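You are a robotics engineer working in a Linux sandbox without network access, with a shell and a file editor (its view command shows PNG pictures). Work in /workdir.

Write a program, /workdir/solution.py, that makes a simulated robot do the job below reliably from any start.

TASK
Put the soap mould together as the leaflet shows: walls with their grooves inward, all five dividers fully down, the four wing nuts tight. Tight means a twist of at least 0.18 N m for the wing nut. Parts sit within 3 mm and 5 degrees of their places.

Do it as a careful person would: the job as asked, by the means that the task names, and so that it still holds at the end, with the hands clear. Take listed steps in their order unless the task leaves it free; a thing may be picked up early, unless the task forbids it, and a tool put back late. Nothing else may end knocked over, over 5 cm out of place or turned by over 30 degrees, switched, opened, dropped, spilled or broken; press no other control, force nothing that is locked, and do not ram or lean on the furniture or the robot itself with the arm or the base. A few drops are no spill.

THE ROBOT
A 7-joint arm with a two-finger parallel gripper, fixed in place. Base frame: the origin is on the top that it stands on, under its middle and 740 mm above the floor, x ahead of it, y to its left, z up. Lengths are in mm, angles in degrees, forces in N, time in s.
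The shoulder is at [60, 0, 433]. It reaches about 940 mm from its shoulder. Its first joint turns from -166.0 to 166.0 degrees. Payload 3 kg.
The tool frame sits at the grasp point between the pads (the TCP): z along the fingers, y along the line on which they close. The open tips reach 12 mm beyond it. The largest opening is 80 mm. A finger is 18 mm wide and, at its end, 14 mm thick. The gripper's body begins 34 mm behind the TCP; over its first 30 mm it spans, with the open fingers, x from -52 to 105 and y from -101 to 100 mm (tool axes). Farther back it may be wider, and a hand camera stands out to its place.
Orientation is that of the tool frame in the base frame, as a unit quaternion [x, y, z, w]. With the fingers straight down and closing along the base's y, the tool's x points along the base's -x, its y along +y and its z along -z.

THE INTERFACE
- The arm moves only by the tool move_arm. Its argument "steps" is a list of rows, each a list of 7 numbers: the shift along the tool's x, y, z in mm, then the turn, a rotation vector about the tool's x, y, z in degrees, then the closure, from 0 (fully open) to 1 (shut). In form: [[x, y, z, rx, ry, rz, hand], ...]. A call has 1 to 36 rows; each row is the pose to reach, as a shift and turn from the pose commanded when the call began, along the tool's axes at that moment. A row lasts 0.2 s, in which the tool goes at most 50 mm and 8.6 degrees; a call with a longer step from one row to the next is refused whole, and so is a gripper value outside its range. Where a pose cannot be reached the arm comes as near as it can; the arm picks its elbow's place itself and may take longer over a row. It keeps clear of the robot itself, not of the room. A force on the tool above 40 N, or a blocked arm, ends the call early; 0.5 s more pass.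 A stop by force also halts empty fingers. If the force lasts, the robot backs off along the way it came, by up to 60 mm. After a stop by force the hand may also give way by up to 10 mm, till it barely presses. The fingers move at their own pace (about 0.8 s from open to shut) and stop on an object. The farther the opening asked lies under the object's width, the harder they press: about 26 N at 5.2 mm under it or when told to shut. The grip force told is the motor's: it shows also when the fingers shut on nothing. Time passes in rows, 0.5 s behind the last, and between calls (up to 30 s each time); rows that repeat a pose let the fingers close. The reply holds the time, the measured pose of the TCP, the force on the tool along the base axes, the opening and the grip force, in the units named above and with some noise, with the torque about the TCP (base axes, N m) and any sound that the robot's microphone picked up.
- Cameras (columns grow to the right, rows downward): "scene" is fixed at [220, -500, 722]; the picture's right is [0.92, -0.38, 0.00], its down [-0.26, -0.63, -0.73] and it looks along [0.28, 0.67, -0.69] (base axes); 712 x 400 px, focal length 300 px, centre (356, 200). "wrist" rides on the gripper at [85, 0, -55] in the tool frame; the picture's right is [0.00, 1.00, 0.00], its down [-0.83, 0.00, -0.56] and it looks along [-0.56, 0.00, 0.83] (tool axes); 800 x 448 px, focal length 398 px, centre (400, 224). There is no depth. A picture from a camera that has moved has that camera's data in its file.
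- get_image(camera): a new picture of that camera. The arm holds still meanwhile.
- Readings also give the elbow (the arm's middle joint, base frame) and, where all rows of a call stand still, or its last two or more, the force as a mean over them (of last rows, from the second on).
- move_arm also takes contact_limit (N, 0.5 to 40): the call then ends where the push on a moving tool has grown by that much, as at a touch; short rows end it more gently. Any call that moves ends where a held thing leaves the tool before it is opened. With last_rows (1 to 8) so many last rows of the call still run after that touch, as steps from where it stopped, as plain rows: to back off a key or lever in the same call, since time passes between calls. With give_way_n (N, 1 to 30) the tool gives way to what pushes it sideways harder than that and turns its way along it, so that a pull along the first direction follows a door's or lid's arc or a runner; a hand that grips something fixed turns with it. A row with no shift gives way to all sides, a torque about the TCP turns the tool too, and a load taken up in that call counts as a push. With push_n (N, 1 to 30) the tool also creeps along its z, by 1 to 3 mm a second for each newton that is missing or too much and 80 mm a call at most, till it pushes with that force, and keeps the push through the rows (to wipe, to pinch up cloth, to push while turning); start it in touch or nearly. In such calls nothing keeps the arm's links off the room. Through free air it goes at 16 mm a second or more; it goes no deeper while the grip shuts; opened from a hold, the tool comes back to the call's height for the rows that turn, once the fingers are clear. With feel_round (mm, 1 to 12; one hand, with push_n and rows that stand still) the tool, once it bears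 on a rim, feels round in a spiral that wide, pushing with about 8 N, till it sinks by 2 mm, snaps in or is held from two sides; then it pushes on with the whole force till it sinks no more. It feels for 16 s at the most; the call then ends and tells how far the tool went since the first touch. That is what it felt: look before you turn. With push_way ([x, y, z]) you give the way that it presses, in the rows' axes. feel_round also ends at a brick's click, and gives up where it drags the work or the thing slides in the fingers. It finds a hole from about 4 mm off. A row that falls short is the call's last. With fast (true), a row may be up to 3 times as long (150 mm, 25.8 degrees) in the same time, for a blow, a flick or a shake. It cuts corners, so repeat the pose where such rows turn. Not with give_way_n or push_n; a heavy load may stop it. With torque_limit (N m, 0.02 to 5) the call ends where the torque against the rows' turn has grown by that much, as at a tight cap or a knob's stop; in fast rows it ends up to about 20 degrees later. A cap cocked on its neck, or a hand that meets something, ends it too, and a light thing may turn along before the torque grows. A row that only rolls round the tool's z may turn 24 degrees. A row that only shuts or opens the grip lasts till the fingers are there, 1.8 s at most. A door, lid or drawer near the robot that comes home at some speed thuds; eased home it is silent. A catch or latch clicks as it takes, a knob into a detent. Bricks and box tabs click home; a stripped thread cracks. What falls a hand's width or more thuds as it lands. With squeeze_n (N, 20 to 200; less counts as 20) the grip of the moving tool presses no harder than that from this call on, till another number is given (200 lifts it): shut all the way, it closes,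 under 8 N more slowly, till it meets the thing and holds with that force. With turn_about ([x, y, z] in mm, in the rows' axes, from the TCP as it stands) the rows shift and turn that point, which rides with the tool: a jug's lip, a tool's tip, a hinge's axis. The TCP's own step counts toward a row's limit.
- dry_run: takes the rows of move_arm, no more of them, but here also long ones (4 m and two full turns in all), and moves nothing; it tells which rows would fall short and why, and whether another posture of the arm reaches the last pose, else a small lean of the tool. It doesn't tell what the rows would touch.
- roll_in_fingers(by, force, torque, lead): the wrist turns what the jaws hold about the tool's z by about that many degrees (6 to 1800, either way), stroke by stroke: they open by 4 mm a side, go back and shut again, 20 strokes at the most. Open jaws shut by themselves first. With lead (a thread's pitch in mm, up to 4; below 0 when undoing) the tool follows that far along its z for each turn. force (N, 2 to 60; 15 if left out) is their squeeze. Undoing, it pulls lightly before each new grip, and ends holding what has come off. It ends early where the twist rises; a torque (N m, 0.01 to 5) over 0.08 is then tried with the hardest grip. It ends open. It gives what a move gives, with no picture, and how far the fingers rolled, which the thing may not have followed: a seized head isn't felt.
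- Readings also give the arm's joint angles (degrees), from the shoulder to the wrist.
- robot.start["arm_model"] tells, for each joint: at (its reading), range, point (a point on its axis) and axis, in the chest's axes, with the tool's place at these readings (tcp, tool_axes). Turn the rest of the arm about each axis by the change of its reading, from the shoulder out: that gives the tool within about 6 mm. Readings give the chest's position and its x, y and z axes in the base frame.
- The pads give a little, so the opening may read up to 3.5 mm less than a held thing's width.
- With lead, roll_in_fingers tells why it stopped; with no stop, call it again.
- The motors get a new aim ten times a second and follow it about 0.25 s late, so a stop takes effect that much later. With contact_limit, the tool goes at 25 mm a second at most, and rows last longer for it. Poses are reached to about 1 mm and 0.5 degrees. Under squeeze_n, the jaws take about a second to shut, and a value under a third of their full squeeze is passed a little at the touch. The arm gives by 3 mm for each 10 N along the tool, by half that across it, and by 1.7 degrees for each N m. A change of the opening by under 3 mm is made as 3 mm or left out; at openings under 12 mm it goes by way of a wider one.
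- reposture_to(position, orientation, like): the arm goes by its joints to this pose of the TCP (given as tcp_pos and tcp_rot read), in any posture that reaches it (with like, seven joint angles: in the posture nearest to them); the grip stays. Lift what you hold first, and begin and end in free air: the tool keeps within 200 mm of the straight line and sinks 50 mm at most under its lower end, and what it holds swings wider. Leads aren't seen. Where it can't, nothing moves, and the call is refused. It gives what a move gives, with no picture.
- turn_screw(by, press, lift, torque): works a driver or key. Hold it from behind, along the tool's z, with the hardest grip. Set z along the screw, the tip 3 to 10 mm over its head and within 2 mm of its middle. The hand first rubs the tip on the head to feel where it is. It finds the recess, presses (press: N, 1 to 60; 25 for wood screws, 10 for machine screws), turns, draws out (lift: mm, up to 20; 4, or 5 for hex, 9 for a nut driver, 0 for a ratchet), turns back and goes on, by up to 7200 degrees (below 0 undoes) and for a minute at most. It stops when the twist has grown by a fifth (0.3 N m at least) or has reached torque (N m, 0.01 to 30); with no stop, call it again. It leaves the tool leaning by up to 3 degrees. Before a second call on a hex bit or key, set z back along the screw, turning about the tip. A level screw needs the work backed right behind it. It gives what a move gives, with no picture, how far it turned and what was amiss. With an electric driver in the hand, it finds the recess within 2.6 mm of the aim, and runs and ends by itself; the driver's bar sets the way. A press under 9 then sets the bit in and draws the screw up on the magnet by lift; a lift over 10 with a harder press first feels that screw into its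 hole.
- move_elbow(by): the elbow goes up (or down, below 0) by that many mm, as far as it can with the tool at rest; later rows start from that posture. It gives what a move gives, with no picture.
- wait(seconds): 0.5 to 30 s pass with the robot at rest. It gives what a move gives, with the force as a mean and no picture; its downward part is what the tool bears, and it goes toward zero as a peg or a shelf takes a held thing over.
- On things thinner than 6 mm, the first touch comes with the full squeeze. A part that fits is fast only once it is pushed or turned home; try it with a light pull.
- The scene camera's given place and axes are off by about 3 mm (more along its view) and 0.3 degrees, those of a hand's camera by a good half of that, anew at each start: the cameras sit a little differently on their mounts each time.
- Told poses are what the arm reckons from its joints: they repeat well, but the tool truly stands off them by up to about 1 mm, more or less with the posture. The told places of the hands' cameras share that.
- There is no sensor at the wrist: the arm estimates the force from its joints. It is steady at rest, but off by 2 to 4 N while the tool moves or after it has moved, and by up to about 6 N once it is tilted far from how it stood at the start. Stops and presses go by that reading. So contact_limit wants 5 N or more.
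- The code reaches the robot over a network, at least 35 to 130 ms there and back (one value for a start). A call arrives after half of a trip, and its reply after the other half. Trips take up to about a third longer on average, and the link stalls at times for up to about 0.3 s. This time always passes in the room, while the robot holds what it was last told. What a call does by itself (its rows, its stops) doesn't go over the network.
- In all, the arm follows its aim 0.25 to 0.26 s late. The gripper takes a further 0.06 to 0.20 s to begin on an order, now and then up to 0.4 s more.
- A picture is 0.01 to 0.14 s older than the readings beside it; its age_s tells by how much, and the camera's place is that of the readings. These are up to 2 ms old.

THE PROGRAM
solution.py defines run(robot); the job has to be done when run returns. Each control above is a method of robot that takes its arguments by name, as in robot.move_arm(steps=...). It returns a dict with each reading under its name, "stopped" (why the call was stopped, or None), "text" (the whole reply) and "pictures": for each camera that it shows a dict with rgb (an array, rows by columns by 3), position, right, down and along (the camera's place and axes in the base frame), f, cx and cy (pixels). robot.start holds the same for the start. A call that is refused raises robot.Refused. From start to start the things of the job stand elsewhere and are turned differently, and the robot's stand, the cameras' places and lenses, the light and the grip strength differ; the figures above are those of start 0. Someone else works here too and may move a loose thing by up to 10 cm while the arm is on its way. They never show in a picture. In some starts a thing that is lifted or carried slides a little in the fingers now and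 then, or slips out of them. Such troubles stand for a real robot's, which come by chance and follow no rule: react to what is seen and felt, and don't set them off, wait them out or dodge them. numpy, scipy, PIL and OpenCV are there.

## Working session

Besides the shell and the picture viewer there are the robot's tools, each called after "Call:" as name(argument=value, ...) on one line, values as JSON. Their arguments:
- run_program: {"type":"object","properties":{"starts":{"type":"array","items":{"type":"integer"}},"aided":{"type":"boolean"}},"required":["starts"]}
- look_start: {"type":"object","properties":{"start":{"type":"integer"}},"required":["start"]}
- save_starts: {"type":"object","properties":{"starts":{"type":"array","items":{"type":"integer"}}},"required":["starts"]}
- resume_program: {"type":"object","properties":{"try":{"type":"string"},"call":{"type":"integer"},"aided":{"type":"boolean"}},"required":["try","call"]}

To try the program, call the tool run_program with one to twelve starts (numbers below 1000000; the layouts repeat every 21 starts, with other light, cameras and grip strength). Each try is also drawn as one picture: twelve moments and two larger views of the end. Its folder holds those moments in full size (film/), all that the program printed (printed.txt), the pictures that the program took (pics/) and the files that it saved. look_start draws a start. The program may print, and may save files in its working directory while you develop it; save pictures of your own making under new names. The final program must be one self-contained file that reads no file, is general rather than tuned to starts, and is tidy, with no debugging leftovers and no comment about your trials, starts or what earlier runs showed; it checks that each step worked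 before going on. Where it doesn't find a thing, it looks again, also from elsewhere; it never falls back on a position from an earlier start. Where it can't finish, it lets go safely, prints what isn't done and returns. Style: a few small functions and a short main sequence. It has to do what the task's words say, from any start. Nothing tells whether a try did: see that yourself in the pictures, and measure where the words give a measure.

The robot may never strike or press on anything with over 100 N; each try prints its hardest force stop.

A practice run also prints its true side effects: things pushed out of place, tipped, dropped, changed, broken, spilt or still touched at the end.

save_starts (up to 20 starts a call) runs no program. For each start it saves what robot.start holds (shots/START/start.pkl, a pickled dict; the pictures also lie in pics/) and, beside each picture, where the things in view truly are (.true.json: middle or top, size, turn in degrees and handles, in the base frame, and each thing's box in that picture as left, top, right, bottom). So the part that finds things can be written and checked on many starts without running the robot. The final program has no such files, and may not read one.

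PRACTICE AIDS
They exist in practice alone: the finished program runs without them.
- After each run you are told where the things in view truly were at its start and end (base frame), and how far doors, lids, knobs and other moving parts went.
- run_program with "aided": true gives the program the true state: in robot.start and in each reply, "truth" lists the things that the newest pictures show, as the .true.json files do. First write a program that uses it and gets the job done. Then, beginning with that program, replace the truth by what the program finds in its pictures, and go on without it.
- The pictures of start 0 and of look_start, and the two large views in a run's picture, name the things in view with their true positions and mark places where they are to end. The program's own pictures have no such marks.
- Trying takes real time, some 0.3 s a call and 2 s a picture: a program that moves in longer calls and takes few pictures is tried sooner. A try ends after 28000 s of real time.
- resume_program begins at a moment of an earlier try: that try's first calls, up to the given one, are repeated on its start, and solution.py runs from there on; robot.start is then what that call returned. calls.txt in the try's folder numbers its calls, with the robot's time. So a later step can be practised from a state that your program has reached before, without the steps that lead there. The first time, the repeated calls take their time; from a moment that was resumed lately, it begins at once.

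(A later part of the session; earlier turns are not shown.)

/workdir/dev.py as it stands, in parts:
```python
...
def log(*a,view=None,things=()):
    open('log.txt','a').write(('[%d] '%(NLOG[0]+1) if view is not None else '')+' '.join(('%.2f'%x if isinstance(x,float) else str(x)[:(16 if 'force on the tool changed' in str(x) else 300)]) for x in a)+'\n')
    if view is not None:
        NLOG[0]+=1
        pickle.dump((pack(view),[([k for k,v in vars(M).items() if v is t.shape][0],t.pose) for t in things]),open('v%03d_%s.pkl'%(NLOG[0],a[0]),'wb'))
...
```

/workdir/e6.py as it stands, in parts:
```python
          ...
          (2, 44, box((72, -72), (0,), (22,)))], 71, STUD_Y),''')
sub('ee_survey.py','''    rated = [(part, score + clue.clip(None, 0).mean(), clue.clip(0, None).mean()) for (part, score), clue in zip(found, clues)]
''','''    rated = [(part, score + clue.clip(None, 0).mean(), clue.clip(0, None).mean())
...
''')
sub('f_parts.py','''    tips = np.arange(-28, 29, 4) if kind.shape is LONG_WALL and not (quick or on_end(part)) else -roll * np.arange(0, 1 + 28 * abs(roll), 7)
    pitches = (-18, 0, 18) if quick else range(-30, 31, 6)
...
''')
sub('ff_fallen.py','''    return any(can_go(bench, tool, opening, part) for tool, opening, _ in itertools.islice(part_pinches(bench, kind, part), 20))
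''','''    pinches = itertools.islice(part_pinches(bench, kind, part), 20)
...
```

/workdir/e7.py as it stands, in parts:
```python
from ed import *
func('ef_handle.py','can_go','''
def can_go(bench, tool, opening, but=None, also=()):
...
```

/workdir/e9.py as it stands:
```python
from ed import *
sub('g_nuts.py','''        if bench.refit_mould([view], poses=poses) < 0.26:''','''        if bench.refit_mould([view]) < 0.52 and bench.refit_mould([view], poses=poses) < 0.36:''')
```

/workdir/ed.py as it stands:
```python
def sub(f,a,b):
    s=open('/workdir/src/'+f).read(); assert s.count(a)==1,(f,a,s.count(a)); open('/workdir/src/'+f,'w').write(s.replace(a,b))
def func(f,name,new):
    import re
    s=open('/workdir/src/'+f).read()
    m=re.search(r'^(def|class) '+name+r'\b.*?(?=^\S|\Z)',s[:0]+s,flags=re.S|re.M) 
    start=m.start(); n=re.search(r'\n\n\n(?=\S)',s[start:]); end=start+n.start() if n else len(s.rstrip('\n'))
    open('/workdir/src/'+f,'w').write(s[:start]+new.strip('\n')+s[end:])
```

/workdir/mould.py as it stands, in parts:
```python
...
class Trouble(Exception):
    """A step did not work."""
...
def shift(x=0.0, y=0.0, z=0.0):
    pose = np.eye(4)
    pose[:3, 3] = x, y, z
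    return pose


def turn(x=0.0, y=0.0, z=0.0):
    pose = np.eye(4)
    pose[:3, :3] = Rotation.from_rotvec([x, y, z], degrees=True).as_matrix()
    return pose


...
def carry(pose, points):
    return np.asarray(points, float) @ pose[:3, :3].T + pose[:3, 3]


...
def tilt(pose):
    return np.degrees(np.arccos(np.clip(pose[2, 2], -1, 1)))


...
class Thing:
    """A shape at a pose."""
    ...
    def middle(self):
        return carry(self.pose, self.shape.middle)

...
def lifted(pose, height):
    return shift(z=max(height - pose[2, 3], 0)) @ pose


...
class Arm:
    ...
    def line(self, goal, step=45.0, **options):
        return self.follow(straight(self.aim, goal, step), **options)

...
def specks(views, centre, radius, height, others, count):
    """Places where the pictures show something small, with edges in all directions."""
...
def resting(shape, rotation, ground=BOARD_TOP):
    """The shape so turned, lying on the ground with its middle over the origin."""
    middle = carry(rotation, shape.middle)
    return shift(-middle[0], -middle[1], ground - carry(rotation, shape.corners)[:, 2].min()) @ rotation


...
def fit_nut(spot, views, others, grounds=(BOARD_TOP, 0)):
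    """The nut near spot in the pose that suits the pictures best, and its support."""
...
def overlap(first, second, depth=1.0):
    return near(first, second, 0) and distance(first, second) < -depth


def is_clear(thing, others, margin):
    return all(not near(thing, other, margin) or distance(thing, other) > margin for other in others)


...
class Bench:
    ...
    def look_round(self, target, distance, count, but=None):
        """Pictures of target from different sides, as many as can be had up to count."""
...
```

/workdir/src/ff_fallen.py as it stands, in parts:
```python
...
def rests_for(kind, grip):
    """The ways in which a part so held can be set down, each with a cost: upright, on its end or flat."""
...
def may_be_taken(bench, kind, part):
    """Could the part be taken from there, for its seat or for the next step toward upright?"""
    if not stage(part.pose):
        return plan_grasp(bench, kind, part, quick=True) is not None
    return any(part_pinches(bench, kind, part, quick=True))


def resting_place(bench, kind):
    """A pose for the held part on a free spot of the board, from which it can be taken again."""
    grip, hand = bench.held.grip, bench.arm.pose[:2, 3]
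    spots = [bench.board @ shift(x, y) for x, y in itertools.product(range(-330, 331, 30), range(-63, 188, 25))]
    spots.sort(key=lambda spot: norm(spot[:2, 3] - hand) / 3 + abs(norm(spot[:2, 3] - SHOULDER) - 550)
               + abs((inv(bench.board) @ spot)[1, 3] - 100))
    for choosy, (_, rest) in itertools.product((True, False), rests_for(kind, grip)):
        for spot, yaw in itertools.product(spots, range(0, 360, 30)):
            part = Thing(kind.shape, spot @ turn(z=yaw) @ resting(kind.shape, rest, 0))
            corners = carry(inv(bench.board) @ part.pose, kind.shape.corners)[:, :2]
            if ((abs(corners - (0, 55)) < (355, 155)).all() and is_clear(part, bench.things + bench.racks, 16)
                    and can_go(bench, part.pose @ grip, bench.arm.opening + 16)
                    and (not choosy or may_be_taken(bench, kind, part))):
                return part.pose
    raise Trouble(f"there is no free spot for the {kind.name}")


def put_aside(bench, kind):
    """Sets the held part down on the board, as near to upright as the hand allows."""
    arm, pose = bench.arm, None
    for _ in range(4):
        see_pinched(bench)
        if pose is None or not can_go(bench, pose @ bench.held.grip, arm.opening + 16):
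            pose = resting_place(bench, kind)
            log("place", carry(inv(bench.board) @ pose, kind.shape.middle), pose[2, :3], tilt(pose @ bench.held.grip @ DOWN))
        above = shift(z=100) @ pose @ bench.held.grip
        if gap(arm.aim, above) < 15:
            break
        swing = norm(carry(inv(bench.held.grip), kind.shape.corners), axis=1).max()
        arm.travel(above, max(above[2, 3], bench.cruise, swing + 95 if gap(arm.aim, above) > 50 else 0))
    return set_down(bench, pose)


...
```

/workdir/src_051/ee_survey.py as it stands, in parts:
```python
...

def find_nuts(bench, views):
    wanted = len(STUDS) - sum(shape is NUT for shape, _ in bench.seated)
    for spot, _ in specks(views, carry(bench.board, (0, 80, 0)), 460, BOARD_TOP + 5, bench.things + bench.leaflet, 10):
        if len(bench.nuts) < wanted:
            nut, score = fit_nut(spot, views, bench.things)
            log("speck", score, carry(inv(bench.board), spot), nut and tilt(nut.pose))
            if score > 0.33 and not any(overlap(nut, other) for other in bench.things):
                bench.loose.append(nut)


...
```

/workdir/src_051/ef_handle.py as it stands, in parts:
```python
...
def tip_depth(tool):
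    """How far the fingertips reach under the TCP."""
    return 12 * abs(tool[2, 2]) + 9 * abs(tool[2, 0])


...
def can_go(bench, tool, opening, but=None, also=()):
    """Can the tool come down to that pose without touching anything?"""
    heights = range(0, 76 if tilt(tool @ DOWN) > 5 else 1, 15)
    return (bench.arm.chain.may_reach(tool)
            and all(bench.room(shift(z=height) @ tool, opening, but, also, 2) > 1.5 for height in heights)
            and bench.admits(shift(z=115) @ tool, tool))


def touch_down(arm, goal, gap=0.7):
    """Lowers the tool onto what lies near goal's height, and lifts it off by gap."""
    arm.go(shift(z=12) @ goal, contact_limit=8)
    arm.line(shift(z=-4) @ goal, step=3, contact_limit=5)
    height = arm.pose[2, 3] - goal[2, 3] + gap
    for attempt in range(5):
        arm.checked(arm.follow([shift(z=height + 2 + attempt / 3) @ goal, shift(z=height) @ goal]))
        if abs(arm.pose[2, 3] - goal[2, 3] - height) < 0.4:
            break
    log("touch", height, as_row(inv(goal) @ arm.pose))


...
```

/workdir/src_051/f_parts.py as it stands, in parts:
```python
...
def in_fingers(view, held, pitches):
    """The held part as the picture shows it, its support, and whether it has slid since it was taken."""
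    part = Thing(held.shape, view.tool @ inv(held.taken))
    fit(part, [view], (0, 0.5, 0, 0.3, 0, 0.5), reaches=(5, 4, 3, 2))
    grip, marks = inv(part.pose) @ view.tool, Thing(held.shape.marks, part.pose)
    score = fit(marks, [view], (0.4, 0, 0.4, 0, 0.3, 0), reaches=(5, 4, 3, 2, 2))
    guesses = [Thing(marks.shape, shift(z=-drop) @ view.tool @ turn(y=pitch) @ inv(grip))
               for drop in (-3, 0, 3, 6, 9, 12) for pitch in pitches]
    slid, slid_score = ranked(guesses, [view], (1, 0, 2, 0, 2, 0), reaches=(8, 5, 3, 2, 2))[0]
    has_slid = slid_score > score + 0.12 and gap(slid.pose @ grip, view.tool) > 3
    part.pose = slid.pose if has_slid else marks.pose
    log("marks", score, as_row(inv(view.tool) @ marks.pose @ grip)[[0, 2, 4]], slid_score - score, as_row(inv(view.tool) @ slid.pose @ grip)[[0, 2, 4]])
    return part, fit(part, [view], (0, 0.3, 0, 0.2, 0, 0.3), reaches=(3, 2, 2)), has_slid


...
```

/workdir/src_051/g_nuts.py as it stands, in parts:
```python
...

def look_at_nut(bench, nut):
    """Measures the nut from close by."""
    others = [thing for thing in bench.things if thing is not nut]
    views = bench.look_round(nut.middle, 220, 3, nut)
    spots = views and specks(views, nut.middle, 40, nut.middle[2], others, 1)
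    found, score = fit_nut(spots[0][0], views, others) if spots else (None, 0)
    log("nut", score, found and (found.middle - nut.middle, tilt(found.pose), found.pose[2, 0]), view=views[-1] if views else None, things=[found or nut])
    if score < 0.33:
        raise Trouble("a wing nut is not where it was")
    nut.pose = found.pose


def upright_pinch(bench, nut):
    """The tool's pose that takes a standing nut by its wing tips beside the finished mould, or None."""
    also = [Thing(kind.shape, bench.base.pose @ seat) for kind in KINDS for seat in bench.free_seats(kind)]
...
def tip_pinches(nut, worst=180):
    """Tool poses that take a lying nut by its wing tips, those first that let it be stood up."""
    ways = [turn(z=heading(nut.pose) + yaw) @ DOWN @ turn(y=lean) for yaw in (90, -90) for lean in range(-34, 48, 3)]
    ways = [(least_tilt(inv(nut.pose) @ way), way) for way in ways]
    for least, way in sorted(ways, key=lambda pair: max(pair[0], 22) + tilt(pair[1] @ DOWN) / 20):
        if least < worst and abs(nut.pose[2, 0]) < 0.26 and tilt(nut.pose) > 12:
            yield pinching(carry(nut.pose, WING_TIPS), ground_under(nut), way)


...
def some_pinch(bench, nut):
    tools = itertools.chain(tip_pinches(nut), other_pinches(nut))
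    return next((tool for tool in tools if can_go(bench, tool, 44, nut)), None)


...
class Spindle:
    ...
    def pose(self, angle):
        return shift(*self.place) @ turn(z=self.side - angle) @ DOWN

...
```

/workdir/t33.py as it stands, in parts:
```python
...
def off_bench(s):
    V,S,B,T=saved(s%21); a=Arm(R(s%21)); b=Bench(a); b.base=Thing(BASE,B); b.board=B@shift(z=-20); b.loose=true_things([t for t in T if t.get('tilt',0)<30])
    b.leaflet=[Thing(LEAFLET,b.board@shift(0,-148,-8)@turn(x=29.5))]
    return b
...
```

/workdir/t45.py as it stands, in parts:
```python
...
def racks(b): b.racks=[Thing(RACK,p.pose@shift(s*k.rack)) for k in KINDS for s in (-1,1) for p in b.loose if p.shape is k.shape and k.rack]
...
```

```bash
cd /workdir; cat > e.py <<'EOF'
from ed import *
func('ee_survey.py','find_nuts','''
def find_nuts(bench, views, earlier):
    """Takes in the nuts that the pictures plainly show; if some are missing, it looks closely where they may be."""
    wanted, doubtful = len(STUDS) - sum(shape is NUT for shape, _ in bench.seated), []
    others = bench.things + bench.leaflet + bench.racks
    for spot, _ in specks(views, carry(bench.board, (0, 80, 0)), 460, BOARD_TOP + 5, others, 12):
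        if len(bench.nuts) < wanted:
            nut, score = fit_nut(spot, views, bench.things)
            log("speck", score, carry(inv(bench.board), spot), nut and tilt(nut.pose))
            if score > 0.3 and not any(overlap(nut, other) for other in bench.things):
                (bench.loose if score > 0.5 else doubtful).append(nut)
    for nut in [thing for thing in earlier if thing.shape is NUT] + doubtful:
        if len(bench.nuts) < wanted and is_clear(nut, bench.nuts, 0) and look_at_nut(bench, nut):
            bench.loose += [nut] * is_clear(nut, bench.nuts, -1)
''')
sub('ee_survey.py','    find_nuts(bench, views)','    find_nuts(bench, views, earlier)')
func('g_nuts.py','look_at_nut','''
def look_at_nut(bench, nut):
    """Measures the nut from close by; returns whether it is there."""
    others = [thing for thing in bench.things if thing is not nut]
    views = bench.look_round(nut.middle, 220, 3, nut)
    spots = views and specks(views, nut.middle, 40, nut.middle[2], others + bench.racks, 2)
    for spot in [spot for spot, _ in spots] + [nut.middle]:
        found, score = fit_nut(spot, views, others)
        log("nut", score, found and (found.middle - nut.middle, tilt(found.pose), found.pose[2, 0]), view=views[-1] if views else None, things=[found or nut])
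        if score > 0.36:
            nut.pose = found.pose
            return True
    return False
''')
sub('g_nuts.py','''        look_at_nut(bench, nut)
''','''        if not look_at_nut(bench, nut):
            raise Trouble("a wing nut is not where it was")
''')
sub('g_nuts.py','''    for least, way in sorted(ways, key=lambda pair: max(pair[0], 22) + tilt(pair[1] @ DOWN) / 20):
''','''    for least, way in sorted(ways, key=lambda pair: np.interp(pair[0], (22, 41, 85, 185), (0, 20, 20, 120))
                             + tilt(pair[1] @ DOWN) / 20):
''')
sub('ef_handle.py','''    arm.line(shift(z=-4) @ goal, step=3, contact_limit=5)
''','''    for _ in range(2):
        arm.line(shift(z=-4) @ goal, step=3, contact_limit=5)
        if arm.pose[2, 3] < goal[2, 3] + 0.5:
            break
''')
sub('f_parts.py','''for drop in (-3, 0, 3, 6, 9, 12) for''','''for drop in range(-3, 16, 3) for''')
sub('f_parts.py','''    return part, fit(part, [view], (0, 0.3, 0, 0.2, 0, 0.3), reaches=(3, 2, 2)), has_slid
''','''    score = fit(part, [view], (0, 0.3, 0, 0.2, 0, 0.3), reaches=(3, 2, 2))
    free = Thing(held.shape, view.tool @ inv(held.taken))
    free_score = fit(free, [view], (1, 0.5, 1, 0.3, 0.5, 0.5), reaches=(14, 10, 7, 5, 3, 2, 2))
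    return (free, free_score, True) if free_score > score + 0.08 else (part, score, has_slid)
''')
func('ff_fallen.py','resting_place','''
def can_release(bench, pose):
    """Can the hand bring its part to that pose, or as near as its fingertips allow, and open?"""
    tool = pose @ bench.held.grip
    return can_go(bench, lifted(tool, BOARD_TOP + tip_depth(tool)), min(bench.arm.opening + 16, 80))


def resting_place(bench, kind):
    """A pose for the held part on a free spot of the board, if possible one from which it can be taken again."""
    grip, hand = bench.held.grip, bench.arm.pose[:2, 3]
    spots = [bench.board @ shift(x, y) for x, y in itertools.product(range(-330, 331, 30), range(-63, 188, 25))]
    spots.sort(key=lambda spot: norm(spot[:2, 3] - hand) / 3 + abs(norm(spot[:2, 3] - SHOULDER) - 550)
               + abs((inv(bench.board) @ spot)[1, 3] - 100))
    rests = [rest for _, rest in rests_for(kind, grip)]
    for choosy, rest in [*itertools.product((True, False), rests), (False, DOWN @ inv(grip))]:
        for spot, yaw in itertools.product(spots, range(0, 360, 30)):
            part = Thing(kind.shape, spot @ turn(z=yaw) @ resting(kind.shape, rest, 0))
            corners = carry(inv(bench.board) @ part.pose, kind.shape.corners)[:, :2]
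            if ((abs(corners - (0, 55)) < (355, 155)).all() and is_clear(part, bench.things + bench.racks, 16)
                    and can_release(bench, part.pose) and (not choosy or may_be_taken(bench, kind, part))):
                return part.pose
    raise Trouble(f"there is no free spot for the {kind.name}")
''')
sub('ff_fallen.py','not can_go(bench, pose @ bench.held.grip, arm.opening + 16):','not can_release(bench, pose):')
EOF
python e.py; cat t33.py | head -20
cat > t63.py <<'EOF'
from t45 import *
rng=np.random.default_rng(1)
for s in (3,4,8):
    b=off_bench(s); racks(b); b.loose=[]; b.seated=[(k.shape,q) for k in KINDS for q in k.seats]; out=[]
    for n in range(24):
        rest=NUT_RESTS[[1,2,3,4,5,0][n%6]]
        side=n%4; t=rng.uniform(-1,1); d=rng.uniform(0,10)
        nut=Thing(NUT,shift(z=-8)@b.board@turn(z=rng.uniform(0,360))@resting(NUT,rest))
        c=carry(inv(b.board)@nut.pose,NUT.corners)
        x,y=[(130*t,91+d-c[:,1].min()),(130*t,91+d-c[:,1].min()),(131+d-c[:,0].min(),90*t),(-131-d-c[:,0].max(),90*t)][side]
        nut.pose=b.board@shift(x,y)@inv(b.board)@nut.pose; b.loose=[nut]
        tool=some_pinch(b,nut); out.append((side,round(d),None if tool is None else round(tilt(tool@DOWN))))
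    print(s,out,flush=True)
EOF
time python t63.py
```

```text
from dev import *
# offline: nut planning on saved states
class R:
    def __init__(s,n): s.start=pickle.load(open(f'/workdir/shots/{n}/start.pkl','rb'))
def off_bench(s):
    V,S,B,T=saved(s%21); a=Arm(R(s%21)); b=Bench(a); b.base=Thing(BASE,B); b.board=B@shift(z=-20); b.loose=true_things([t for t in T if t.get('tilt',0)<30])
    b.leaflet=[Thing(LEAFLET,b.board@shift(0,-148,-8)@turn(x=29.5))]
    return b
if __name__=='__main__':
  for s in (22,29):
    b=off_bench(s); f=sorted(glob.glob(f'runs/035_start{s}/v*nut.pkl'))[-1]; v,ts=load(f); nut=ts[0]; b.loose.append(nut)
    t0=time.time(); t=some_pinch(b,nut)
    print(s,carry(inv(b.board),nut.middle),tilt(nut.pose),None if t is None else (tilt(t@DOWN),as_row(inv(nut.pose)@t)),time.time()-t0)
    print([(carry(inv(b.board),p.middle).round(),round(heading(p.pose)-heading(b.board))) for p in b.loose if p.shape is LONG_WALL])
3 [(0, 10, 15), (1, 3, 15), (2, 4, 15), (3, 8, None), (0, 8, 15), (1, 1, None), (2, 3, 28), (3, 5, None), (0, 7, 15), (1, 2, None), (2, 1, 15), (3, 6, None), (0, 5, 15), (1, 6, 15), (2, 3, 15), (3, 5, None), (0, 8, 15), (1, 2, 15), (2, 1, 28), (3, 9, None), (0, 0, None), (1, 8, 15), (2, 6, 15), (3, 2, 15)]
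4 [(0, 4, 15), (1, 7, 15), (2, 9, 15), (3, 8, None), (0, 1, 15), (1, 4, 15), (2, 2, None), (3, 3, 15), (0, 6, 15), (1, 7, None), (2, 6, 15), (3, 5, None), (0, 2, 15), (1, 3, 15), (2, 1, None), (3, 7, 0), (0, 8, 15), (1, 4, 28), (2, 2, None), (3, 3, None), (0, 8, 15), (1, 6, 15), (2, 5, 15), (3, 2, None)]
8 [(0, 8, 15), (1, 5, 15), (2, 4, 15), (3, 1, None), (0, 4, 15), (1, 4, None), (2, 7, 15), (3, 4, None), (0, 10, 15), (1, 6, 15), (2, 5, 15), (3, 10, None), (0, 4, 15), (1, 0, None), (2, 3, 15), (3, 8, None), (0, 8, 15), (1, 4, None), (2, 2, 15), (3, 8, None), (0, 7, 15), (1, 8, 15), (2, 10, 15), (3, 5, None)]
real	0m22.985s
user	0m22.:00s
sys	0m0.107s
```

```bash
cd /workdir; ls; wc -l src/*.py; python build.py; cat stub.py
```

```text
__pycache__
brief.py
build.py
cal11.pkl
callof.py
dev.py
e.py
e1.py
e10.py
e2.py
e3.py
e4.py
e5.py
e6.py
e7.py
e8.py
e9.py
ed.py
geo
geo.pkl
good_034.py
lib0.py
m11.pkl
m19.pkl
mont.py
mould.py
nut117.pkl
nut99.pkl
nuts11.pkl
o1.txt
o2.txt
pick.py
pics
plot.py
rect.py
runs
scen_drop.py
scen_walls.py
shots
show.py
solution.py
src
src_035
src_037
src_046
src_048
src_049
src_051
start0
stub.py
summ.py
summ2.py
summ3.py
surveys.py
t1.py
t10.py
t11.py
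t12.py
t13.py
t14.py
t15.py
t16.py
t17.py
t18.py
t19.py
t2.py
t20.py
t21.py
t22.py
t23.py
t24.py
t25.py
t26.py
t27.py
t28.py
t3.py
t30.py
t31.py
t32.py
t33.py
t34.py
t35.py
t36.py
t37.py
t38.py
t39.py
t4.py
t40.py
t41.py
t42.py
t43.py
t44.py
t45.py
t46.py
t47.py
t48.py
t49.py
t5.py
t50.py
t51.py
t52.py
t53.py
t54.py
t55.py
t56.py
t57.py
t58.py
t59.py
t6.py
t60.py
t61.py
t62.py
t63.py
t7.py
t8.py
t9.py
tidy.py
watch.sh
watch.txt
   262 src/a_geometry.py
   164 src/b_vision.py
   206 src/c_arm.py
   148 src/d_find.py
   183 src/e_bench.py
   183 src/ee_survey.py
    99 src/ef_handle.py
   197 src/f_parts.py
   200 src/ff_fallen.py
   299 src/g_nuts.py
    78 src/h_main.py
  2019 total
1976 lines; over 125: []
import sys; sys.path.insert(0,'/workdir')
from dev import *
def run(robot):
    cap_surveys(12)
    try: M.run(robot)
    except Enough: print('ENOUGH')
```

```bash
cd /workdir; sed -n 1,620p tidy.py
```

```text
"""Puts the soap mould together: long walls, end walls, long dividers, cross dividers, wing nuts.

Lengths are in mm and angles in degrees; poses are 4 x 4 matrices in the robot's base frame.
Every part is found and measured by fitting the edges of its model to the hand camera's pictures.
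"""
import itertools

import cv2
import numpy as np
from numpy.linalg import inv, norm
from scipy import fft, ndimage
from scipy.spatial import ConvexHull
from scipy.spatial.transform import Rotation


class Trouble(Exception):
    """A step did not work."""


# ---------------------------------------------------------------- poses

def shift(x=0.0, y=0.0, z=0.0):
    pose = np.eye(4)
    pose[:3, 3] = x, y, z
    return pose


def turn(x=0.0, y=0.0, z=0.0):
    pose = np.eye(4)
    pose[:3, :3] = Rotation.from_rotvec([x, y, z], degrees=True).as_matrix()
    return pose


def twist(row):
    """The pose for a shift and a rotation vector."""
    return shift(*row[:3]) @ turn(*row[3:6])


def as_row(pose):
    return np.r_[pose[:3, 3], Rotation.from_matrix(pose[:3, :3]).as_rotvec(degrees=True)]


def carry(pose, points):
    return np.asarray(points, float) @ pose[:3, :3].T + pose[:3, 3]


def heading(pose):
    return np.degrees(np.arctan2(pose[1, 0], pose[0, 0]))


def tilt(pose):
    return np.degrees(np.arccos(np.clip(pose[2, 2], -1, 1)))


def wrap(angle):
    return (angle + 180) % 360 - 180


def unit(vectors):
    return vectors / np.maximum(norm(vectors, axis=-1, keepdims=True), 1e-9)


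# ---------------------------------------------------------------- models

def box(xs, ys, zs):
    return np.array(list(itertools.product(xs, ys, zs)), float)


def ring(x, y, z, radius, count=12):
    angles = np.linspace(0, 2 * np.pi, count + 1)
    return np.c_[x + radius * np.cos(angles), y + radius * np.sin(angles), np.full(count + 1, z)]


def layer(outline, axis, level):
    return np.insert(np.array(outline + outline[:1], float), axis, level, axis=1)


def prism(near, far):
    """The edges of a prism between two closed outlines."""
    return [near, far] + [np.array(pair) for pair in zip(near[:-1], far[:-1])]


def dotted(lines, spacing):
    """Points along the lines, their tangents, and the widest spacing at which each is still kept."""
    points, tangents, ranks = [np.zeros((0, 3))], [np.zeros((0, 3))], [np.zeros(0)]
    for line in lines:
        for a, b in zip(line[:-1], line[1:]):
            steps = np.arange(int(norm(b - a) / spacing + 0.6))
            points.append(a + (b - a) * (steps[:, None] + 0.5) / max(len(steps), 1))
            tangents.append(np.tile(unit(b - a), (len(steps), 1)))
            offsets = steps - len(steps) // 2
            ranks.append(np.where(offsets, (offsets & -offsets) * spacing, 2 * norm(b - a)))
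    return np.vstack(points), np.vstack(tangents), np.concatenate(ranks)


class Shape:
    """Edges that a picture may show, convex solids that hide them, and upright round pieces.

    Its marks are the shape with only those edges that tell how it sits between the fingers.
    """

    def __init__(self, lines, solids, rounds=(), spacing=3.0, marks=None):
        self.points, self.tangents, _ = dotted(lines, spacing)
        self.dots = dotted(lines, 0.5)
        self.faces = [np.unique(ConvexHull(solid).equations.round(5), axis=0) for solid in solids]
        self.solids, self.corners = solids, np.vstack(solids)
        self.middle = (self.corners.min(0) + self.corners.max(0)) / 2
        self.rounds, self.spacing = rounds, spacing
        scatter = self.middle + np.ptp(self.corners, axis=0) * (np.arange(80)[:, None] * (0.819, 0.671, 0.55) % 1 - 0.5)
        self.body = scatter[self.depth(scatter) < 0]
        self.probes = np.vstack([self.points, self.corners, self.body])
        self.marks = Shape(marks, solids, spacing=0.5) if marks else self

    def outline(self, eye):
        """Points and tangents on the edges, with the flanks of the round pieces as seen from eye."""
        kept = self.dots[2] > np.maximum(norm(self.dots[0] - eye, axis=1) * self.spacing / 400, 0.1)
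        points, tangents = [self.dots[0][kept]], [self.dots[1][kept]]
        for x, y, (z0, r0), (z1, r1) in self.rounds:
            away = eye[:2] - (x, y)
            reach = (r0 + (r1 - r0) * (eye[2] - z0) / (z1 - z0)) / max(norm(away), 1e-6)
            if abs(reach) >= 1:
                continue
            for side in (-1, 1):
                angle = np.arctan2(away[1], away[0]) + side * np.arccos(reach)
                a, b = (np.array([x + r * np.cos(angle), y + r * np.sin(angle), z]) for z, r in ((z0, r0), (z1, r1)))
                share = np.arange(0.5, (z1 - z0) / self.spacing) * self.spacing / (z1 - z0)
                points.append(a + share[:, None] * (b - a))
                tangents.append(np.tile(unit(b - a), (len(share), 1)))
        return np.vstack(points), np.vstack(tangents)

    def hides(self, points, eye, skin=0.15):
        """For each point: does the line from it to eye pass through the shape?"""
        hidden = np.zeros(len(points), bool)
        for faces in self.faces:
            depth = points @ faces[:, :3].T + faces[:, 3] + skin
            rate = (eye - points) @ faces[:, :3].T
            cut = -depth / np.where(abs(rate) < 1e-9, 1e-9, rate)
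            enter = np.where(rate < -1e-9, cut, 0).max(1).clip(0)
            leave = np.where(rate >= -1e-9, cut, 1).min(1).clip(None, 1)
            hidden |= enter < leave
        return hidden

    def depth(self, points):
        """For each point: about how far it lies outside the shape (below 0: inside)."""
        return np.min([(points @ faces[:, :3].T + faces[:, 3]).max(1) for faces in self.faces], axis=0)


BOARD_TOP, BASE_HEIGHT, WALL_HEIGHT, STUD_HEIGHT, TAB_TOP = 8.0, 20.0, 45.0, 59.0, 61.0
STUD_X, STUD_Y, WALL_Y, END_X, LONG_Y, CROSS_X = 112.0, 74.0, 72.0, 98.5, 21.5, 48.0
STUDS = [(x, y) for x in (STUD_X, -STUD_X) for y in (STUD_Y, -STUD_Y)]


def base_shape():
    """The origin is the middle of the plate's top; its rounded rim shows a little lower."""
    rim = [(-131, -91), (131, -91), (131, 91), (-131, 91)]
    lines = [layer(rim, 2, -1.4)] + [ring(x, y, STUD_HEIGHT, 2.2, 8) for x, y in STUDS]
    solids = [box((-131, 131), (-91, 91), (-BASE_HEIGHT, -1.4))]
    solids += [np.vstack([ring(x, y, z, 2.9, 8) for z in (0, STUD_HEIGHT - 1)]) for x, y in STUDS]
    return Shape(lines, solids, [(x, y, (0, 3.0), (STUD_HEIGHT - 1, 3.0)) for x, y in STUDS])


def wall_shape(length, thickness, depth, grooves, holes=(), lead=0):
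    """The origin is under the middle; the grooves, as (x, width), open toward +y."""
    front, floor, end = thickness / 2, thickness / 2 - depth, length / 2

    def plan(flare):
        corners = [(end, front), (end, -front), (-end, -front), (-end, front)]
        for x, width in grooves:
            half = width / 2 + flare
            corners += [(x - half, front), (x - half, floor), (x + half, floor), (x + half, front)]
        return corners

    lines = prism(layer(plan(0), 2, 0), layer(plan(0), 2, WALL_HEIGHT))
    lines[1] = layer(plan(1), 2, WALL_HEIGHT)
    for upright in lines[2:6]:
        upright[0, 2] = lead
    corners = lines[0][:4]
    tapered, raised = corners - corners * (lead / length, 0, 0), corners + (0, 0, lead)
    lines[0] = np.vstack([tapered[0], raised[:2], tapered[1:3], raised[2:], tapered[3], lines[0][4:-1], tapered[0]])
    lines += [ring(x, y, z, 4.0, 8) for x, y in holes for z in (0, WALL_HEIGHT)]
    lands = [-end] + [x + side * width / 2 for x, width in grooves for side in (-1, 1)] + [end]
    solids = [box((-end, end), (-front, floor), (0, WALL_HEIGHT))]
    solids += [box(lands[k:k + 2], (floor - 1, front), (0, WALL_HEIGHT)) for k in range(0, len(lands), 2)]
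    return Shape(lines, solids)


def divider_shape(length, tabs, top_slots=(), bottom_slots=()):
    """The origin is under the middle."""
    end, top = length / 2, 44.0
    slot = [(-3.5, 0), (-2, 3), (-2, 22), (2, 22), (2, 3), (3.5, 0)]
    lower = [[(x + dx, dz) for dx, dz in slot] for x in bottom_slots]
    upper = [[(x - dx, top - dz) for dx, dz in slot] for x in top_slots]
    upper += [[(x + 14, top), (x + 14, TAB_TOP - 4), (x + 10, TAB_TOP), (x - 10, TAB_TOP),
               (x - 14, TAB_TOP - 4), (x - 14, top)] for x in tabs]
    outline = [(-end, top), (-end, 3), (1.5 - end, 0), *sum(lower, []), (end - 1.5, 0), (end, 3), (end, top)]
    outline += sum(sorted(upper, reverse=True), [])
    lands = [-end] + [x + side * 2 for x in top_slots for side in (-1, 1)] + [end]
    solids = [box((-end, end), (-1.5, 1.5), (0, top / 2))]
    solids += [box(lands[k:k + 2], (-1.5, 1.5), (top / 2 - 1, top)) for k in range(0, len(lands), 2)]
    solids += [box((x - 14, x + 14), (-1.5, 1.5), (top - 1, TAB_TOP)) for x in tabs]
    lines = prism(layer(outline, 1, -1.5), layer(outline, 1, 1.5))
    return Shape(lines, solids, marks=lines[2:])


def nut_shape():
    """The origin is under the boss; the wings spread along x."""
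    wing = [(6.6, 1.4), (11.1, 3.0), (16.0, 10.9), (15.5, 16.1), (10.9, 17.0), (5.3, 9.4)]
    lines = [ring(0, 0, 0, 6.9, 24), ring(0, 0, 9.1, 5.5, 20), ring(0, 0, 0, 3.8, 14), ring(0, 0, 9.1, 3.1, 12)]
    solids = [np.vstack([ring(0, 0, 0, 6.9, 16), ring(0, 0, 9.1, 5.5, 16)])]
    for side in (-1, 1):
        faces = [layer([(side * x, z) for x, z in wing], 1, y) for y in (-1.5, 1.5)]
        lines += prism(*faces)
        solids.append(np.vstack(faces))
    return Shape(lines, solids, [(0, 0, (0, 6.9), (9.1, 5.5))], spacing=1.5)


def finger_shape(side):
    """In the tool's axes, from the face of the pad."""
    def slab(x, ys, zs):
        return box((-x, x), side * np.array(ys), zs)
    lines = [np.array([(8.55, side * y, z) for y, z in ((1, 9.65), (9.4, 9.65), (9.4, -5.3), (2, -5.3))]),
             np.array([(-7.95, side * y, -5.85) for y in (2, 7)])]
    stem = np.vstack([slab(8, (8, 14), (-4,)), slab(10.5, (8, 26), (-34,))])
    return Shape(lines, [slab(7.9, (0, 14), (-5.3, 9.65)) + (0.3, 0, 0), stem], spacing=1.0)


BASE = base_shape()
LONG_WALL = wall_shape(244, 18, 4, [(-END_X, 9), (-CROSS_X, 4), (0, 4), (CROSS_X, 4), (END_X, 9)],
                       [(x, WALL_Y - STUD_Y) for x in (-STUD_X, STUD_X)])
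END_WALL = wall_shape(132, 8, 3, [(-LONG_Y, 4), (LONG_Y, 4)], lead=3)
LONG_DIVIDER = divider_shape(194, (-24, 24), top_slots=(-CROSS_X, 0, CROSS_X))
CROSS_DIVIDER = divider_shape(132, (0,), bottom_slots=(-LONG_Y, LONG_Y))
NUT = nut_shape()
FINGERS = {side: finger_shape(side) for side in (-1, 1)}


class Thing:
    """A shape at a pose."""

    def __init__(self, shape, pose):
        self.shape, self.pose, self.bounded, self.extent = shape, pose, None, None

    @property
    def middle(self):
        return carry(self.pose, self.shape.middle)

    @property
    def bounds(self):
        """The lowest and the highest corner of its bounding box."""
        if self.bounded is not self.pose:
            corners = carry(self.pose, self.shape.corners)
            self.bounded, self.extent = self.pose, np.array([corners.min(0), corners.max(0)])
        return self.extent

    def may_hide(self, points, eye):
        """Does its bounding box meet that of the lines from the points to eye, up to its own height?"""
        low, high = self.bounds + [[-2], [2]]
        share = ((high[2] - points[:, 2:]) / np.maximum(eye[2] - points[:, 2:], 1e-6)).clip(0, 1)
        ends = np.vstack([points, points + share * (eye - points)])
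        return (ends.min(0) < high).all() and (ends.max(0) > low).all()


# ---------------------------------------------------------------- pictures and edge fitting

GAMMA = 2.2


def camera_pose(picture):
    pose = shift(*picture["position"])
    axes = np.array([picture["right"], picture["down"], picture["along"]]).T
    pose[:3, :3] = Rotation.from_matrix(axes).as_matrix()
    return pose


class View:
    """One picture, with the pose of the tool and of the camera on it."""

    def __init__(self, picture, tool, mount, opening):
        self.rgb = picture["rgb"].astype(np.float32)
        self.light = cv2.GaussianBlur(self.rgb ** GAMMA, (0, 0), 0.7)
        self.focal, self.centre = picture["f"], np.array([picture["cx"], picture["cy"]]) - 0.5
        self.size = np.array(self.rgb.shape[1::-1])
        self.tool, self.mount, self.opening = tool, mount, opening

    @property
    def fingers(self):
        sides = () if self.opening is None else (-1, 1)
        return [Thing(FINGERS[side], self.tool @ shift(y=side * self.opening / 2)) for side in sides]

    @property
    def camera(self):
        return self.tool @ self.mount

    def project(self, points):
        local = carry(inv(self.camera), points)
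        depth = np.where(local[..., 2:] > 1, local[..., 2:], 1e-3)
        return self.focal * local[..., :2] / depth + self.centre

    def inside(self, pixels, margin=4):
        return ((pixels > margin) & (pixels < self.size - 1 - margin)).all(-1)

    @staticmethod
    def sample(pixels, image):
        flat = pixels.reshape(len(pixels), -1, 2).astype(np.float32)
        values = cv2.remap(image, flat, None, cv2.INTER_LINEAR, borderMode=cv2.BORDER_REPLICATE)
        return values.reshape(pixels.shape[:-1] + image.shape[2:])

    def unhidden(self, others=(), rim=11):
        """A mask of the picture that is 0 on the fingers and on the other things."""
        mask = np.ones(self.rgb.shape[:2], np.float32)
        for thing in [*self.fingers, *others]:
            for solid in thing.shape.solids:
                corners = self.project(carry(thing.pose, solid)).clip(-9999, 9999)
                cv2.fillConvexPoly(mask, cv2.convexHull(corners.astype(np.int32)), 0)
        return cv2.erode(mask, np.ones((rim, rim)))

    def clear(self, points, others, skin=-1.0):
        """For each point: is it in the picture, with no finger or other thing before it?"""
        seen = self.inside(self.project(points))
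        for other in others:
            if seen.any() and other.may_hide(points[seen], self.camera[:3, 3]):
                back = inv(other.pose)
                seen[seen] = ~other.shape.hides(carry(back, points[seen]), carry(back, self.camera[:3, 3]), skin)
        return seen

    def edges(self, thing, others=(), bare=False):
        """The thing's visible edge points: in its own frame, as pixels, and their normals in the picture."""
        eye = carry(inv(thing.pose), self.camera[:3, 3])
        points, tangents = thing.shape.outline(eye)
        placed = carry(thing.pose, points)
        pixels = self.project(placed)
        along = self.project(carry(thing.pose, points + tangents * 0.1)) - pixels
        seen = ~thing.shape.hides(points, eye) & (norm(np.cross(unit(points - eye), tangents), axis=1) > 0.2)
        if not bare:
            seen[seen] = self.clear(placed[seen], [f for f in self.fingers if f.shape is not thing.shape])
            seen[seen] = self.clear(placed[seen], [other for other in others if other is not thing], skin=0.4)
        along = unit(along[seen])
        return points[seen], pixels[seen], np.c_[-along[:, 1], along[:, 0]]

    def contrast(self, pixels, normals, reach):
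        """Offsets along the normals, how steeply the light changes there, and how clear a step that is (0 to 1)."""
        offsets = np.arange(-reach - 4, reach + 4.1, 0.5)
        tangents = np.c_[normals[:, 1], -normals[:, 0]]
        grid = (pixels[:, None, None] + offsets[None, :, None, None] * normals[:, None, None]
                + np.array([-1.5, 0, 1.5])[None, None, :, None] * tangents[:, None, None])
        light = self.sample(grid, self.light).mean(2)
        colours = light ** (1 / GAMMA)
        slope = colours[:, 2:] - colours[:, :-2]
        sharp = norm(slope[:, 6:-6] - (slope[:, :-12] + slope[:, 12:]) / 2, axis=2)
        step = np.minimum(norm(slope[:, 6:-6], axis=2), sharp)
        level = 1.5 + 0.025 * norm(colours[:, 7:-7], axis=2)
        return offsets[7:-7], norm(light[:, 8:-6] - light[:, 6:-8], axis=2), step ** 2 / (step ** 2 + level ** 2)

    def match(self, pixels, normals, reach):
        """For each edge point the likeliest step in the picture: its offset and its weight."""
        offsets, steep, quality = self.contrast(pixels, normals, reach + 0.5)
        peak = (steep[:, 1:-1] >= steep[:, :-2]) & (steep[:, 1:-1] > steep[:, 2:])
        worth = peak * quality[:, 1:-1] * np.exp(-(offsets[1:-1] / reach) ** 2)
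        rows, best = np.arange(len(pixels)), worth.argmax(1) + 1
        before, at, after = (steep[rows, best + k] for k in (-1, 0, 1))
        fine = (0.25 * (after - before) / np.maximum(2 * at - before - after, 1e-6)).clip(-0.25, 0.25)
        return offsets[best] + fine, quality[rows, best] * peak.any(1)


def slopes(view, pose, points, normals):
    """How far edge points move along their normals for small shifts and turns of their own frame."""
    relative = inv(view.camera) @ pose
    local = carry(relative, points)
    pull = np.c_[normals, -(normals * local[:, :2]).sum(1) / local[:, 2]] * view.focal / local[:, 2:]
    own = pull @ relative[:3, :3]
    return np.c_[own, np.radians(np.cross(points, own))]


def observe(view, thing, others, reach):
    """Edge points with their normals, the offsets to the picture's edges and robust weights."""
    points, pixels, normals = view.edges(thing, others)
    if not len(points):
        return points, normals, np.zeros(0), np.zeros(0)
    offsets, quality = view.match(pixels, normals, reach)
    return points, normals, offsets, quality / (1 + (offsets / (0.45 * reach)) ** 2)


def fit(thing, views, slack, others=(), reaches=(6, 4, 3, 2, 1.5, 1.5)):
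    """Moves the thing onto the pictures' edges; slack is the doubt in its six own coordinates."""
    first, stiffness = thing.pose, 1 / np.square(np.array(slack, float) + 1e-4)
    for reach in reaches:
        matrix, right = np.diag(stiffness), -stiffness * as_row(inv(first) @ thing.pose)
        for view in views:
            points, normals, offsets, weights = observe(view, thing, others, reach)
            rows = slopes(view, thing.pose, points, normals)
            matrix, right = matrix + rows.T @ (rows * weights[:, None]), right + rows.T @ (weights * offsets)
        thing.pose = thing.pose @ twist(np.linalg.solve(matrix, right))
    return support(thing, views, others)


def support(thing, views, others=(), reach=1.5):
    """The share of the thing's visible edges that the pictures bear out."""
    weights = np.concatenate([[]] + [observe(view, thing, others, reach)[3] for view in views])
    return weights.sum() / (len(weights) + 10)


def calibrate(views, things, slacks, by_fingers=False, reaches=(10, 8, 6, 4, 3, 2, 2, 1.5, 1.5)):
    """Fits the things, the camera's mount and a small error of each view's pose together; returns the mount."""
    doubt = np.r_[3, 3, 3, 0.3, 0.3, 0.3, np.ravel(slacks), np.tile((0.3, 0.3, 0.3, 0.03, 0.03, 0.03), len(views))] + 1e-4
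    moved = np.zeros(len(doubt))
    for reach in reaches:
        matrix, right = np.diag(1 / doubt ** 2), -moved / doubt ** 2
        for i, view in enumerate(views, len(things) + 1):
            for j, thing in enumerate(things + view.fingers * by_fingers, 1):
                points, normals, offsets, weights = observe(view, thing, things, reach)
                rows = np.zeros((len(points), len(doubt) // 6, 6))
                movers = [(0, view.camera, -1)] + [(i, view.tool, -1), (j, thing.pose, 1)] * (thing in things)
                for k, frame, sign in movers:
                    rows[:, k] = sign * slopes(view, frame, carry(inv(frame) @ thing.pose, points), normals)
                rows = rows.reshape(len(points), len(doubt))
                matrix, right = matrix + rows.T @ (rows * weights[:, None]), right + rows.T @ (weights * offsets)
        change = np.linalg.solve(matrix, right)
        moved += change
        steps = [twist(row) for row in change.reshape(-1, 6)]
        for thing, step in zip(things, steps[1:]):
            thing.pose = thing.pose @ step
        for view, step in zip(views, steps[len(things) + 1:]):
            view.tool, view.mount = view.tool @ step, view.mount @ steps[0]
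    return views[0].mount


# ---------------------------------------------------------------- the arm

DOWN = turn(y=180)
SHOULDER = np.array([60.0, 0.0])
CRUISE = 135.0


def bearing(point):
    """The direction from the arm's first axis to a point."""
    return np.degrees(np.arctan2(point[1] - SHOULDER[1], point[0] - SHOULDER[0]))


def between(first, last, share):
    row = as_row(inv(first) @ last)
    return first @ twist(row * share)


def gap(first, last):
    """How far two poses are apart, a degree counting as 2 mm."""
    return norm(as_row(inv(first) @ last) * (1, 1, 1, 2, 2, 2))


def lifted(pose, height):
    return shift(z=max(height - pose[2, 3], 0)) @ pose


def straight(first, last, step=45.0):
    """Poses on the straight way, a row apart."""
    row = as_row(inv(first) @ last)
    count = int(max(norm(row[:3]) / step, norm(row[3:]) / 8.0)) + 1
    return [between(first, last, (k + 1) / count) for k in range(count)]


def spiral(attempt):
    """A small shift, another for each attempt and farther out each time."""
    return shift(*0.5 * np.sqrt(attempt) * np.array([np.cos(2.4 * attempt), np.sin(2.4 * attempt)]))


class Chain:
    """The arm's kinematics."""

    def __init__(self, start):
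        model = start["arm_model"]
        chest = shift(*start["chest position"])
        chest[:3, :3] = np.array(start["chest axes"]).T
        self.known, (self.low, self.high) = np.array(model["at"]), np.array(model["range"], float).T
        self.low[4], self.high[4] = -115, 115  # the wrist is never flipped over
        self.points, self.axes = carry(chest, model["point"]), unit(np.array(model["axis"]) @ chest[:3, :3].T)
        self.tool = shift(*model["tcp"])
        self.tool[:3, :3] = Rotation.from_matrix(np.array(model["tool_axes"]).T).as_matrix()
        self.tool = chest @ self.tool

    def forward(self, joints):
        """The tool's pose, and a point on each joint's axis with its direction."""
        turns = Rotation.from_rotvec(self.axes * (joints - self.known)[:, None], degrees=True).as_matrix()
        links = np.tile(np.eye(4), (8, 1, 1))
        links[1:, :3, :3], links[1:, :3, 3] = turns, self.points - np.einsum("kij,kj->ki", turns, self.points)
        for k in range(1, 8):
            links[k] = links[k - 1] @ links[k]
        axes = np.einsum("kij,kj->ki", links[:7, :3, :3], self.axes)
        points = np.einsum("kij,kj->ki", links[:7, :3, :3], self.points) + links[:7, :3, 3]
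        return links[7] @ self.tool, points, axes

    def may_reach(self, goal):
        """A quick test: can the wrist's middle be near enough to the shoulder?"""
        away = carry(inv(goal), self.points[0]) + (0, 0, 210)
        return np.hypot(np.hypot(*away[:2]) - 88, away[2]) < 722

    def solve(self, goal, near=None, margin=3.0):
        """Joint angles for a pose with the elbow up, or None."""
        if near is None:
            yaw = np.degrees(np.arctan2(-goal[1, 0] - goal[0, 1], goal[1, 1] - goal[0, 0]))
            middle = (self.low[6] + self.high[6]) / 2
            side = bearing(carry(goal, (0, 0, -200)))
            near = np.array([side, 20, 0, 110, 0, 50, wrap(side - yaw - middle) + middle])
        joints = np.clip(near, self.low + margin, self.high - margin)
        for _ in range(40):
            tool, points, axes = self.forward(joints)
            miss = np.r_[goal[:3, 3] - tool[:3, 3], 200 * Rotation.from_matrix(goal[:3, :3] @ tool[:3, :3].T).as_rotvec()]
            if norm(miss) < 0.3 and abs(joints[2]) < 0.5:
                return joints
            rates = np.vstack([np.cross(axes, tool[:3, 3] - points).T, 200 * axes.T, 200 * np.eye(7)[2]])
            miss = np.r_[miss, -200 * np.radians(joints[2])]
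            change = np.degrees(rates.T @ np.linalg.solve(rates @ rates.T + 60 * np.eye(7), miss))
            joints = np.clip(joints + change * min(1, 20 / abs(change).max()), self.low + margin, self.high - margin)
        return None


class Arm:
    """Moves the robot, takes its pictures and keeps its latest readings."""

    def __init__(self, robot):
        self.robot, self.chain, self.closure, self.shunned = robot, Chain(robot.start), 0.0, []
        self.note(robot.start)
        self.told_mount = self.mount = inv(self.pose) @ camera_pose(robot.start["pictures"]["wrist"])

    def note(self, reply, aim=None):
        """Keeps a reply's readings, and the aim from which the next rows will count."""
        self.pose = shift(*reply["tcp_pos"])
        self.pose[:3, :3] = Rotation.from_quat(reply["tcp_rot"]).as_matrix()
        self.joints, self.opening, self.reply = np.array(reply["joint angles"]), reply["opening"], reply
        lost = aim is None or reply["stopped"] or gap(aim, self.pose) > 2.5
        self.aim = self.pose if lost else between(aim, self.pose, 0.25)
        return reply["stopped"]

    def follow(self, poses, **options):
        """Goes through the poses; returns why it stopped early, or None."""
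        while poses:
            poses = straight(self.aim, poses[0]) + poses[1:]
            rows, poses = [as_row(inv(self.aim) @ pose).round(1) for pose in poses[:20]], poses[20:]
            reply = self.robot.move_arm(steps=[[*map(float, row), self.closure] for row in rows], **options)
            if self.note(reply, self.aim @ twist(rows[-1])):
                return reply["stopped"]
        return None

    def line(self, goal, step=45.0, **options):
        return self.follow(straight(self.aim, goal, step), **options)

    def go(self, *goals, step=45.0, **options):
        """Goes straight from goal to goal, and has to arrive."""
        poses = [pose for first, last in zip((self.aim, *goals), goals) for pose in straight(first, last, step)]
        self.checked(self.follow(poses, **options))
        if gap(self.pose, goals[-1]) > 5:
            self.checked(self.line(goals[-1], step, **options))
        if gap(self.pose, goals[-1]) > 5:
            self.shunned.append(goals[-1])
            raise Trouble("the arm fell short of a pose")

    def jaws(self, opening, **options):
        self.closure = round(float(np.clip(1 - opening / 80, 0, 1)), 2)
        return self.follow([self.aim], **options)

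    def arc(self, goal):
        """Poses on the way that turns all joints evenly, never below its ends, and the joint angles at its end."""
        last = self.chain.solve(goal)
        if last is None:
            raise Trouble("a pose is out of reach")
        first = self.chain.solve(self.aim, self.joints)
        first = self.joints if first is None else first
        ends, poses = [self.chain.forward(joints)[0] for joints in (first, last)], [self.aim]
        count, hop = int(abs(last - first).max()) + 1, min(20, gap(self.aim, goal) / 15)
        for share in np.arange(1, count + 1) / count:
            pose = self.chain.forward(first + (last - first) * share)[0]
            pose = pose @ between(inv(ends[0]) @ self.aim, inv(ends[1]) @ goal, share)
            pose[2, 3] = self.aim[2, 3] + (goal[2, 3] - self.aim[2, 3]) * share + hop * np.sin(np.pi * share)
            row = as_row(inv(poses[-1]) @ pose)
            if share == 1 or max(norm(row[:3]) / 30, norm(row[3:]) / 6.0) > 1:
                poses += straight(poses[-1], pose)
        return poses[1:], last

    def raise_elbow(self, joints):
        if self.reply["elbow"][2] < self.chain.forward(joints)[1][3, 2] - 5:
            self.note(self.robot.move_elbow(by=200), self.aim)

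    def travel(self, goal, cruise=CRUISE):
        """Up, across and down to goal; high in the air, an awkward posture is changed for a good one."""
        if self.aim[2, 3] < cruise - 5:
            self.checked(self.line(lifted(self.aim, cruise)))
        above = lifted(goal, cruise)
        poses, joints = self.arc(above)
        self.checked(self.follow(poses))
        self.raise_elbow(joints)
        if abs(self.joints - joints).max() > 60 and min(self.pose[2, 3], above[2, 3]) > 350:
            self.note(self.robot.reposture_to(position=above[:3, 3].tolist(), like=joints.tolist(),
                                              orientation=Rotation.from_matrix(above[:3, :3]).as_quat().tolist()))
        if gap(self.pose, goal) > 2.5:
            self.go(goal)

    def settle(self, goal, reach=0.0, tolerance=0.35):
        """Comes to goal afresh until points reach mm along the tool's x are that close to their places."""
        for attempt in range(12):
            aside = np.array([1.3, 1.4, 0, 0.6, 0.7, 0.8]) * np.cos(attempt * np.arange(2, 8))
            self.go(goal @ twist(aside) @ shift(z=-2), goal)
            ends = [(reach, 0, 35), (-reach, 0, 35)]
            if abs(carry(self.pose, ends) - carry(goal, ends))[:, :2].max() < tolerance * (1 + attempt / 12):
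                break

    @staticmethod
    def checked(stopped):
        if stopped:
            raise Trouble(f"the arm was stopped: {stopped}")

    def look(self):
        picture = self.robot.get_image(camera="wrist")["pictures"]["wrist"]
        tool = camera_pose(picture) @ inv(self.told_mount)
        tool[:3, 3] = self.pose[:3, 3]
        return View(picture, tool, self.mount, self.opening)

    def facing(self, target, distance, yaw, lean=0.0):
        """The tool's pose for a picture of target; lean is the line of sight's angle from the vertical."""
        camera = shift(*target) @ turn(z=yaw) @ DOWN @ turn(y=-lean) @ turn(z=90) @ shift(z=-distance)
        return camera @ inv(self.mount)

    def overlook(self):
```

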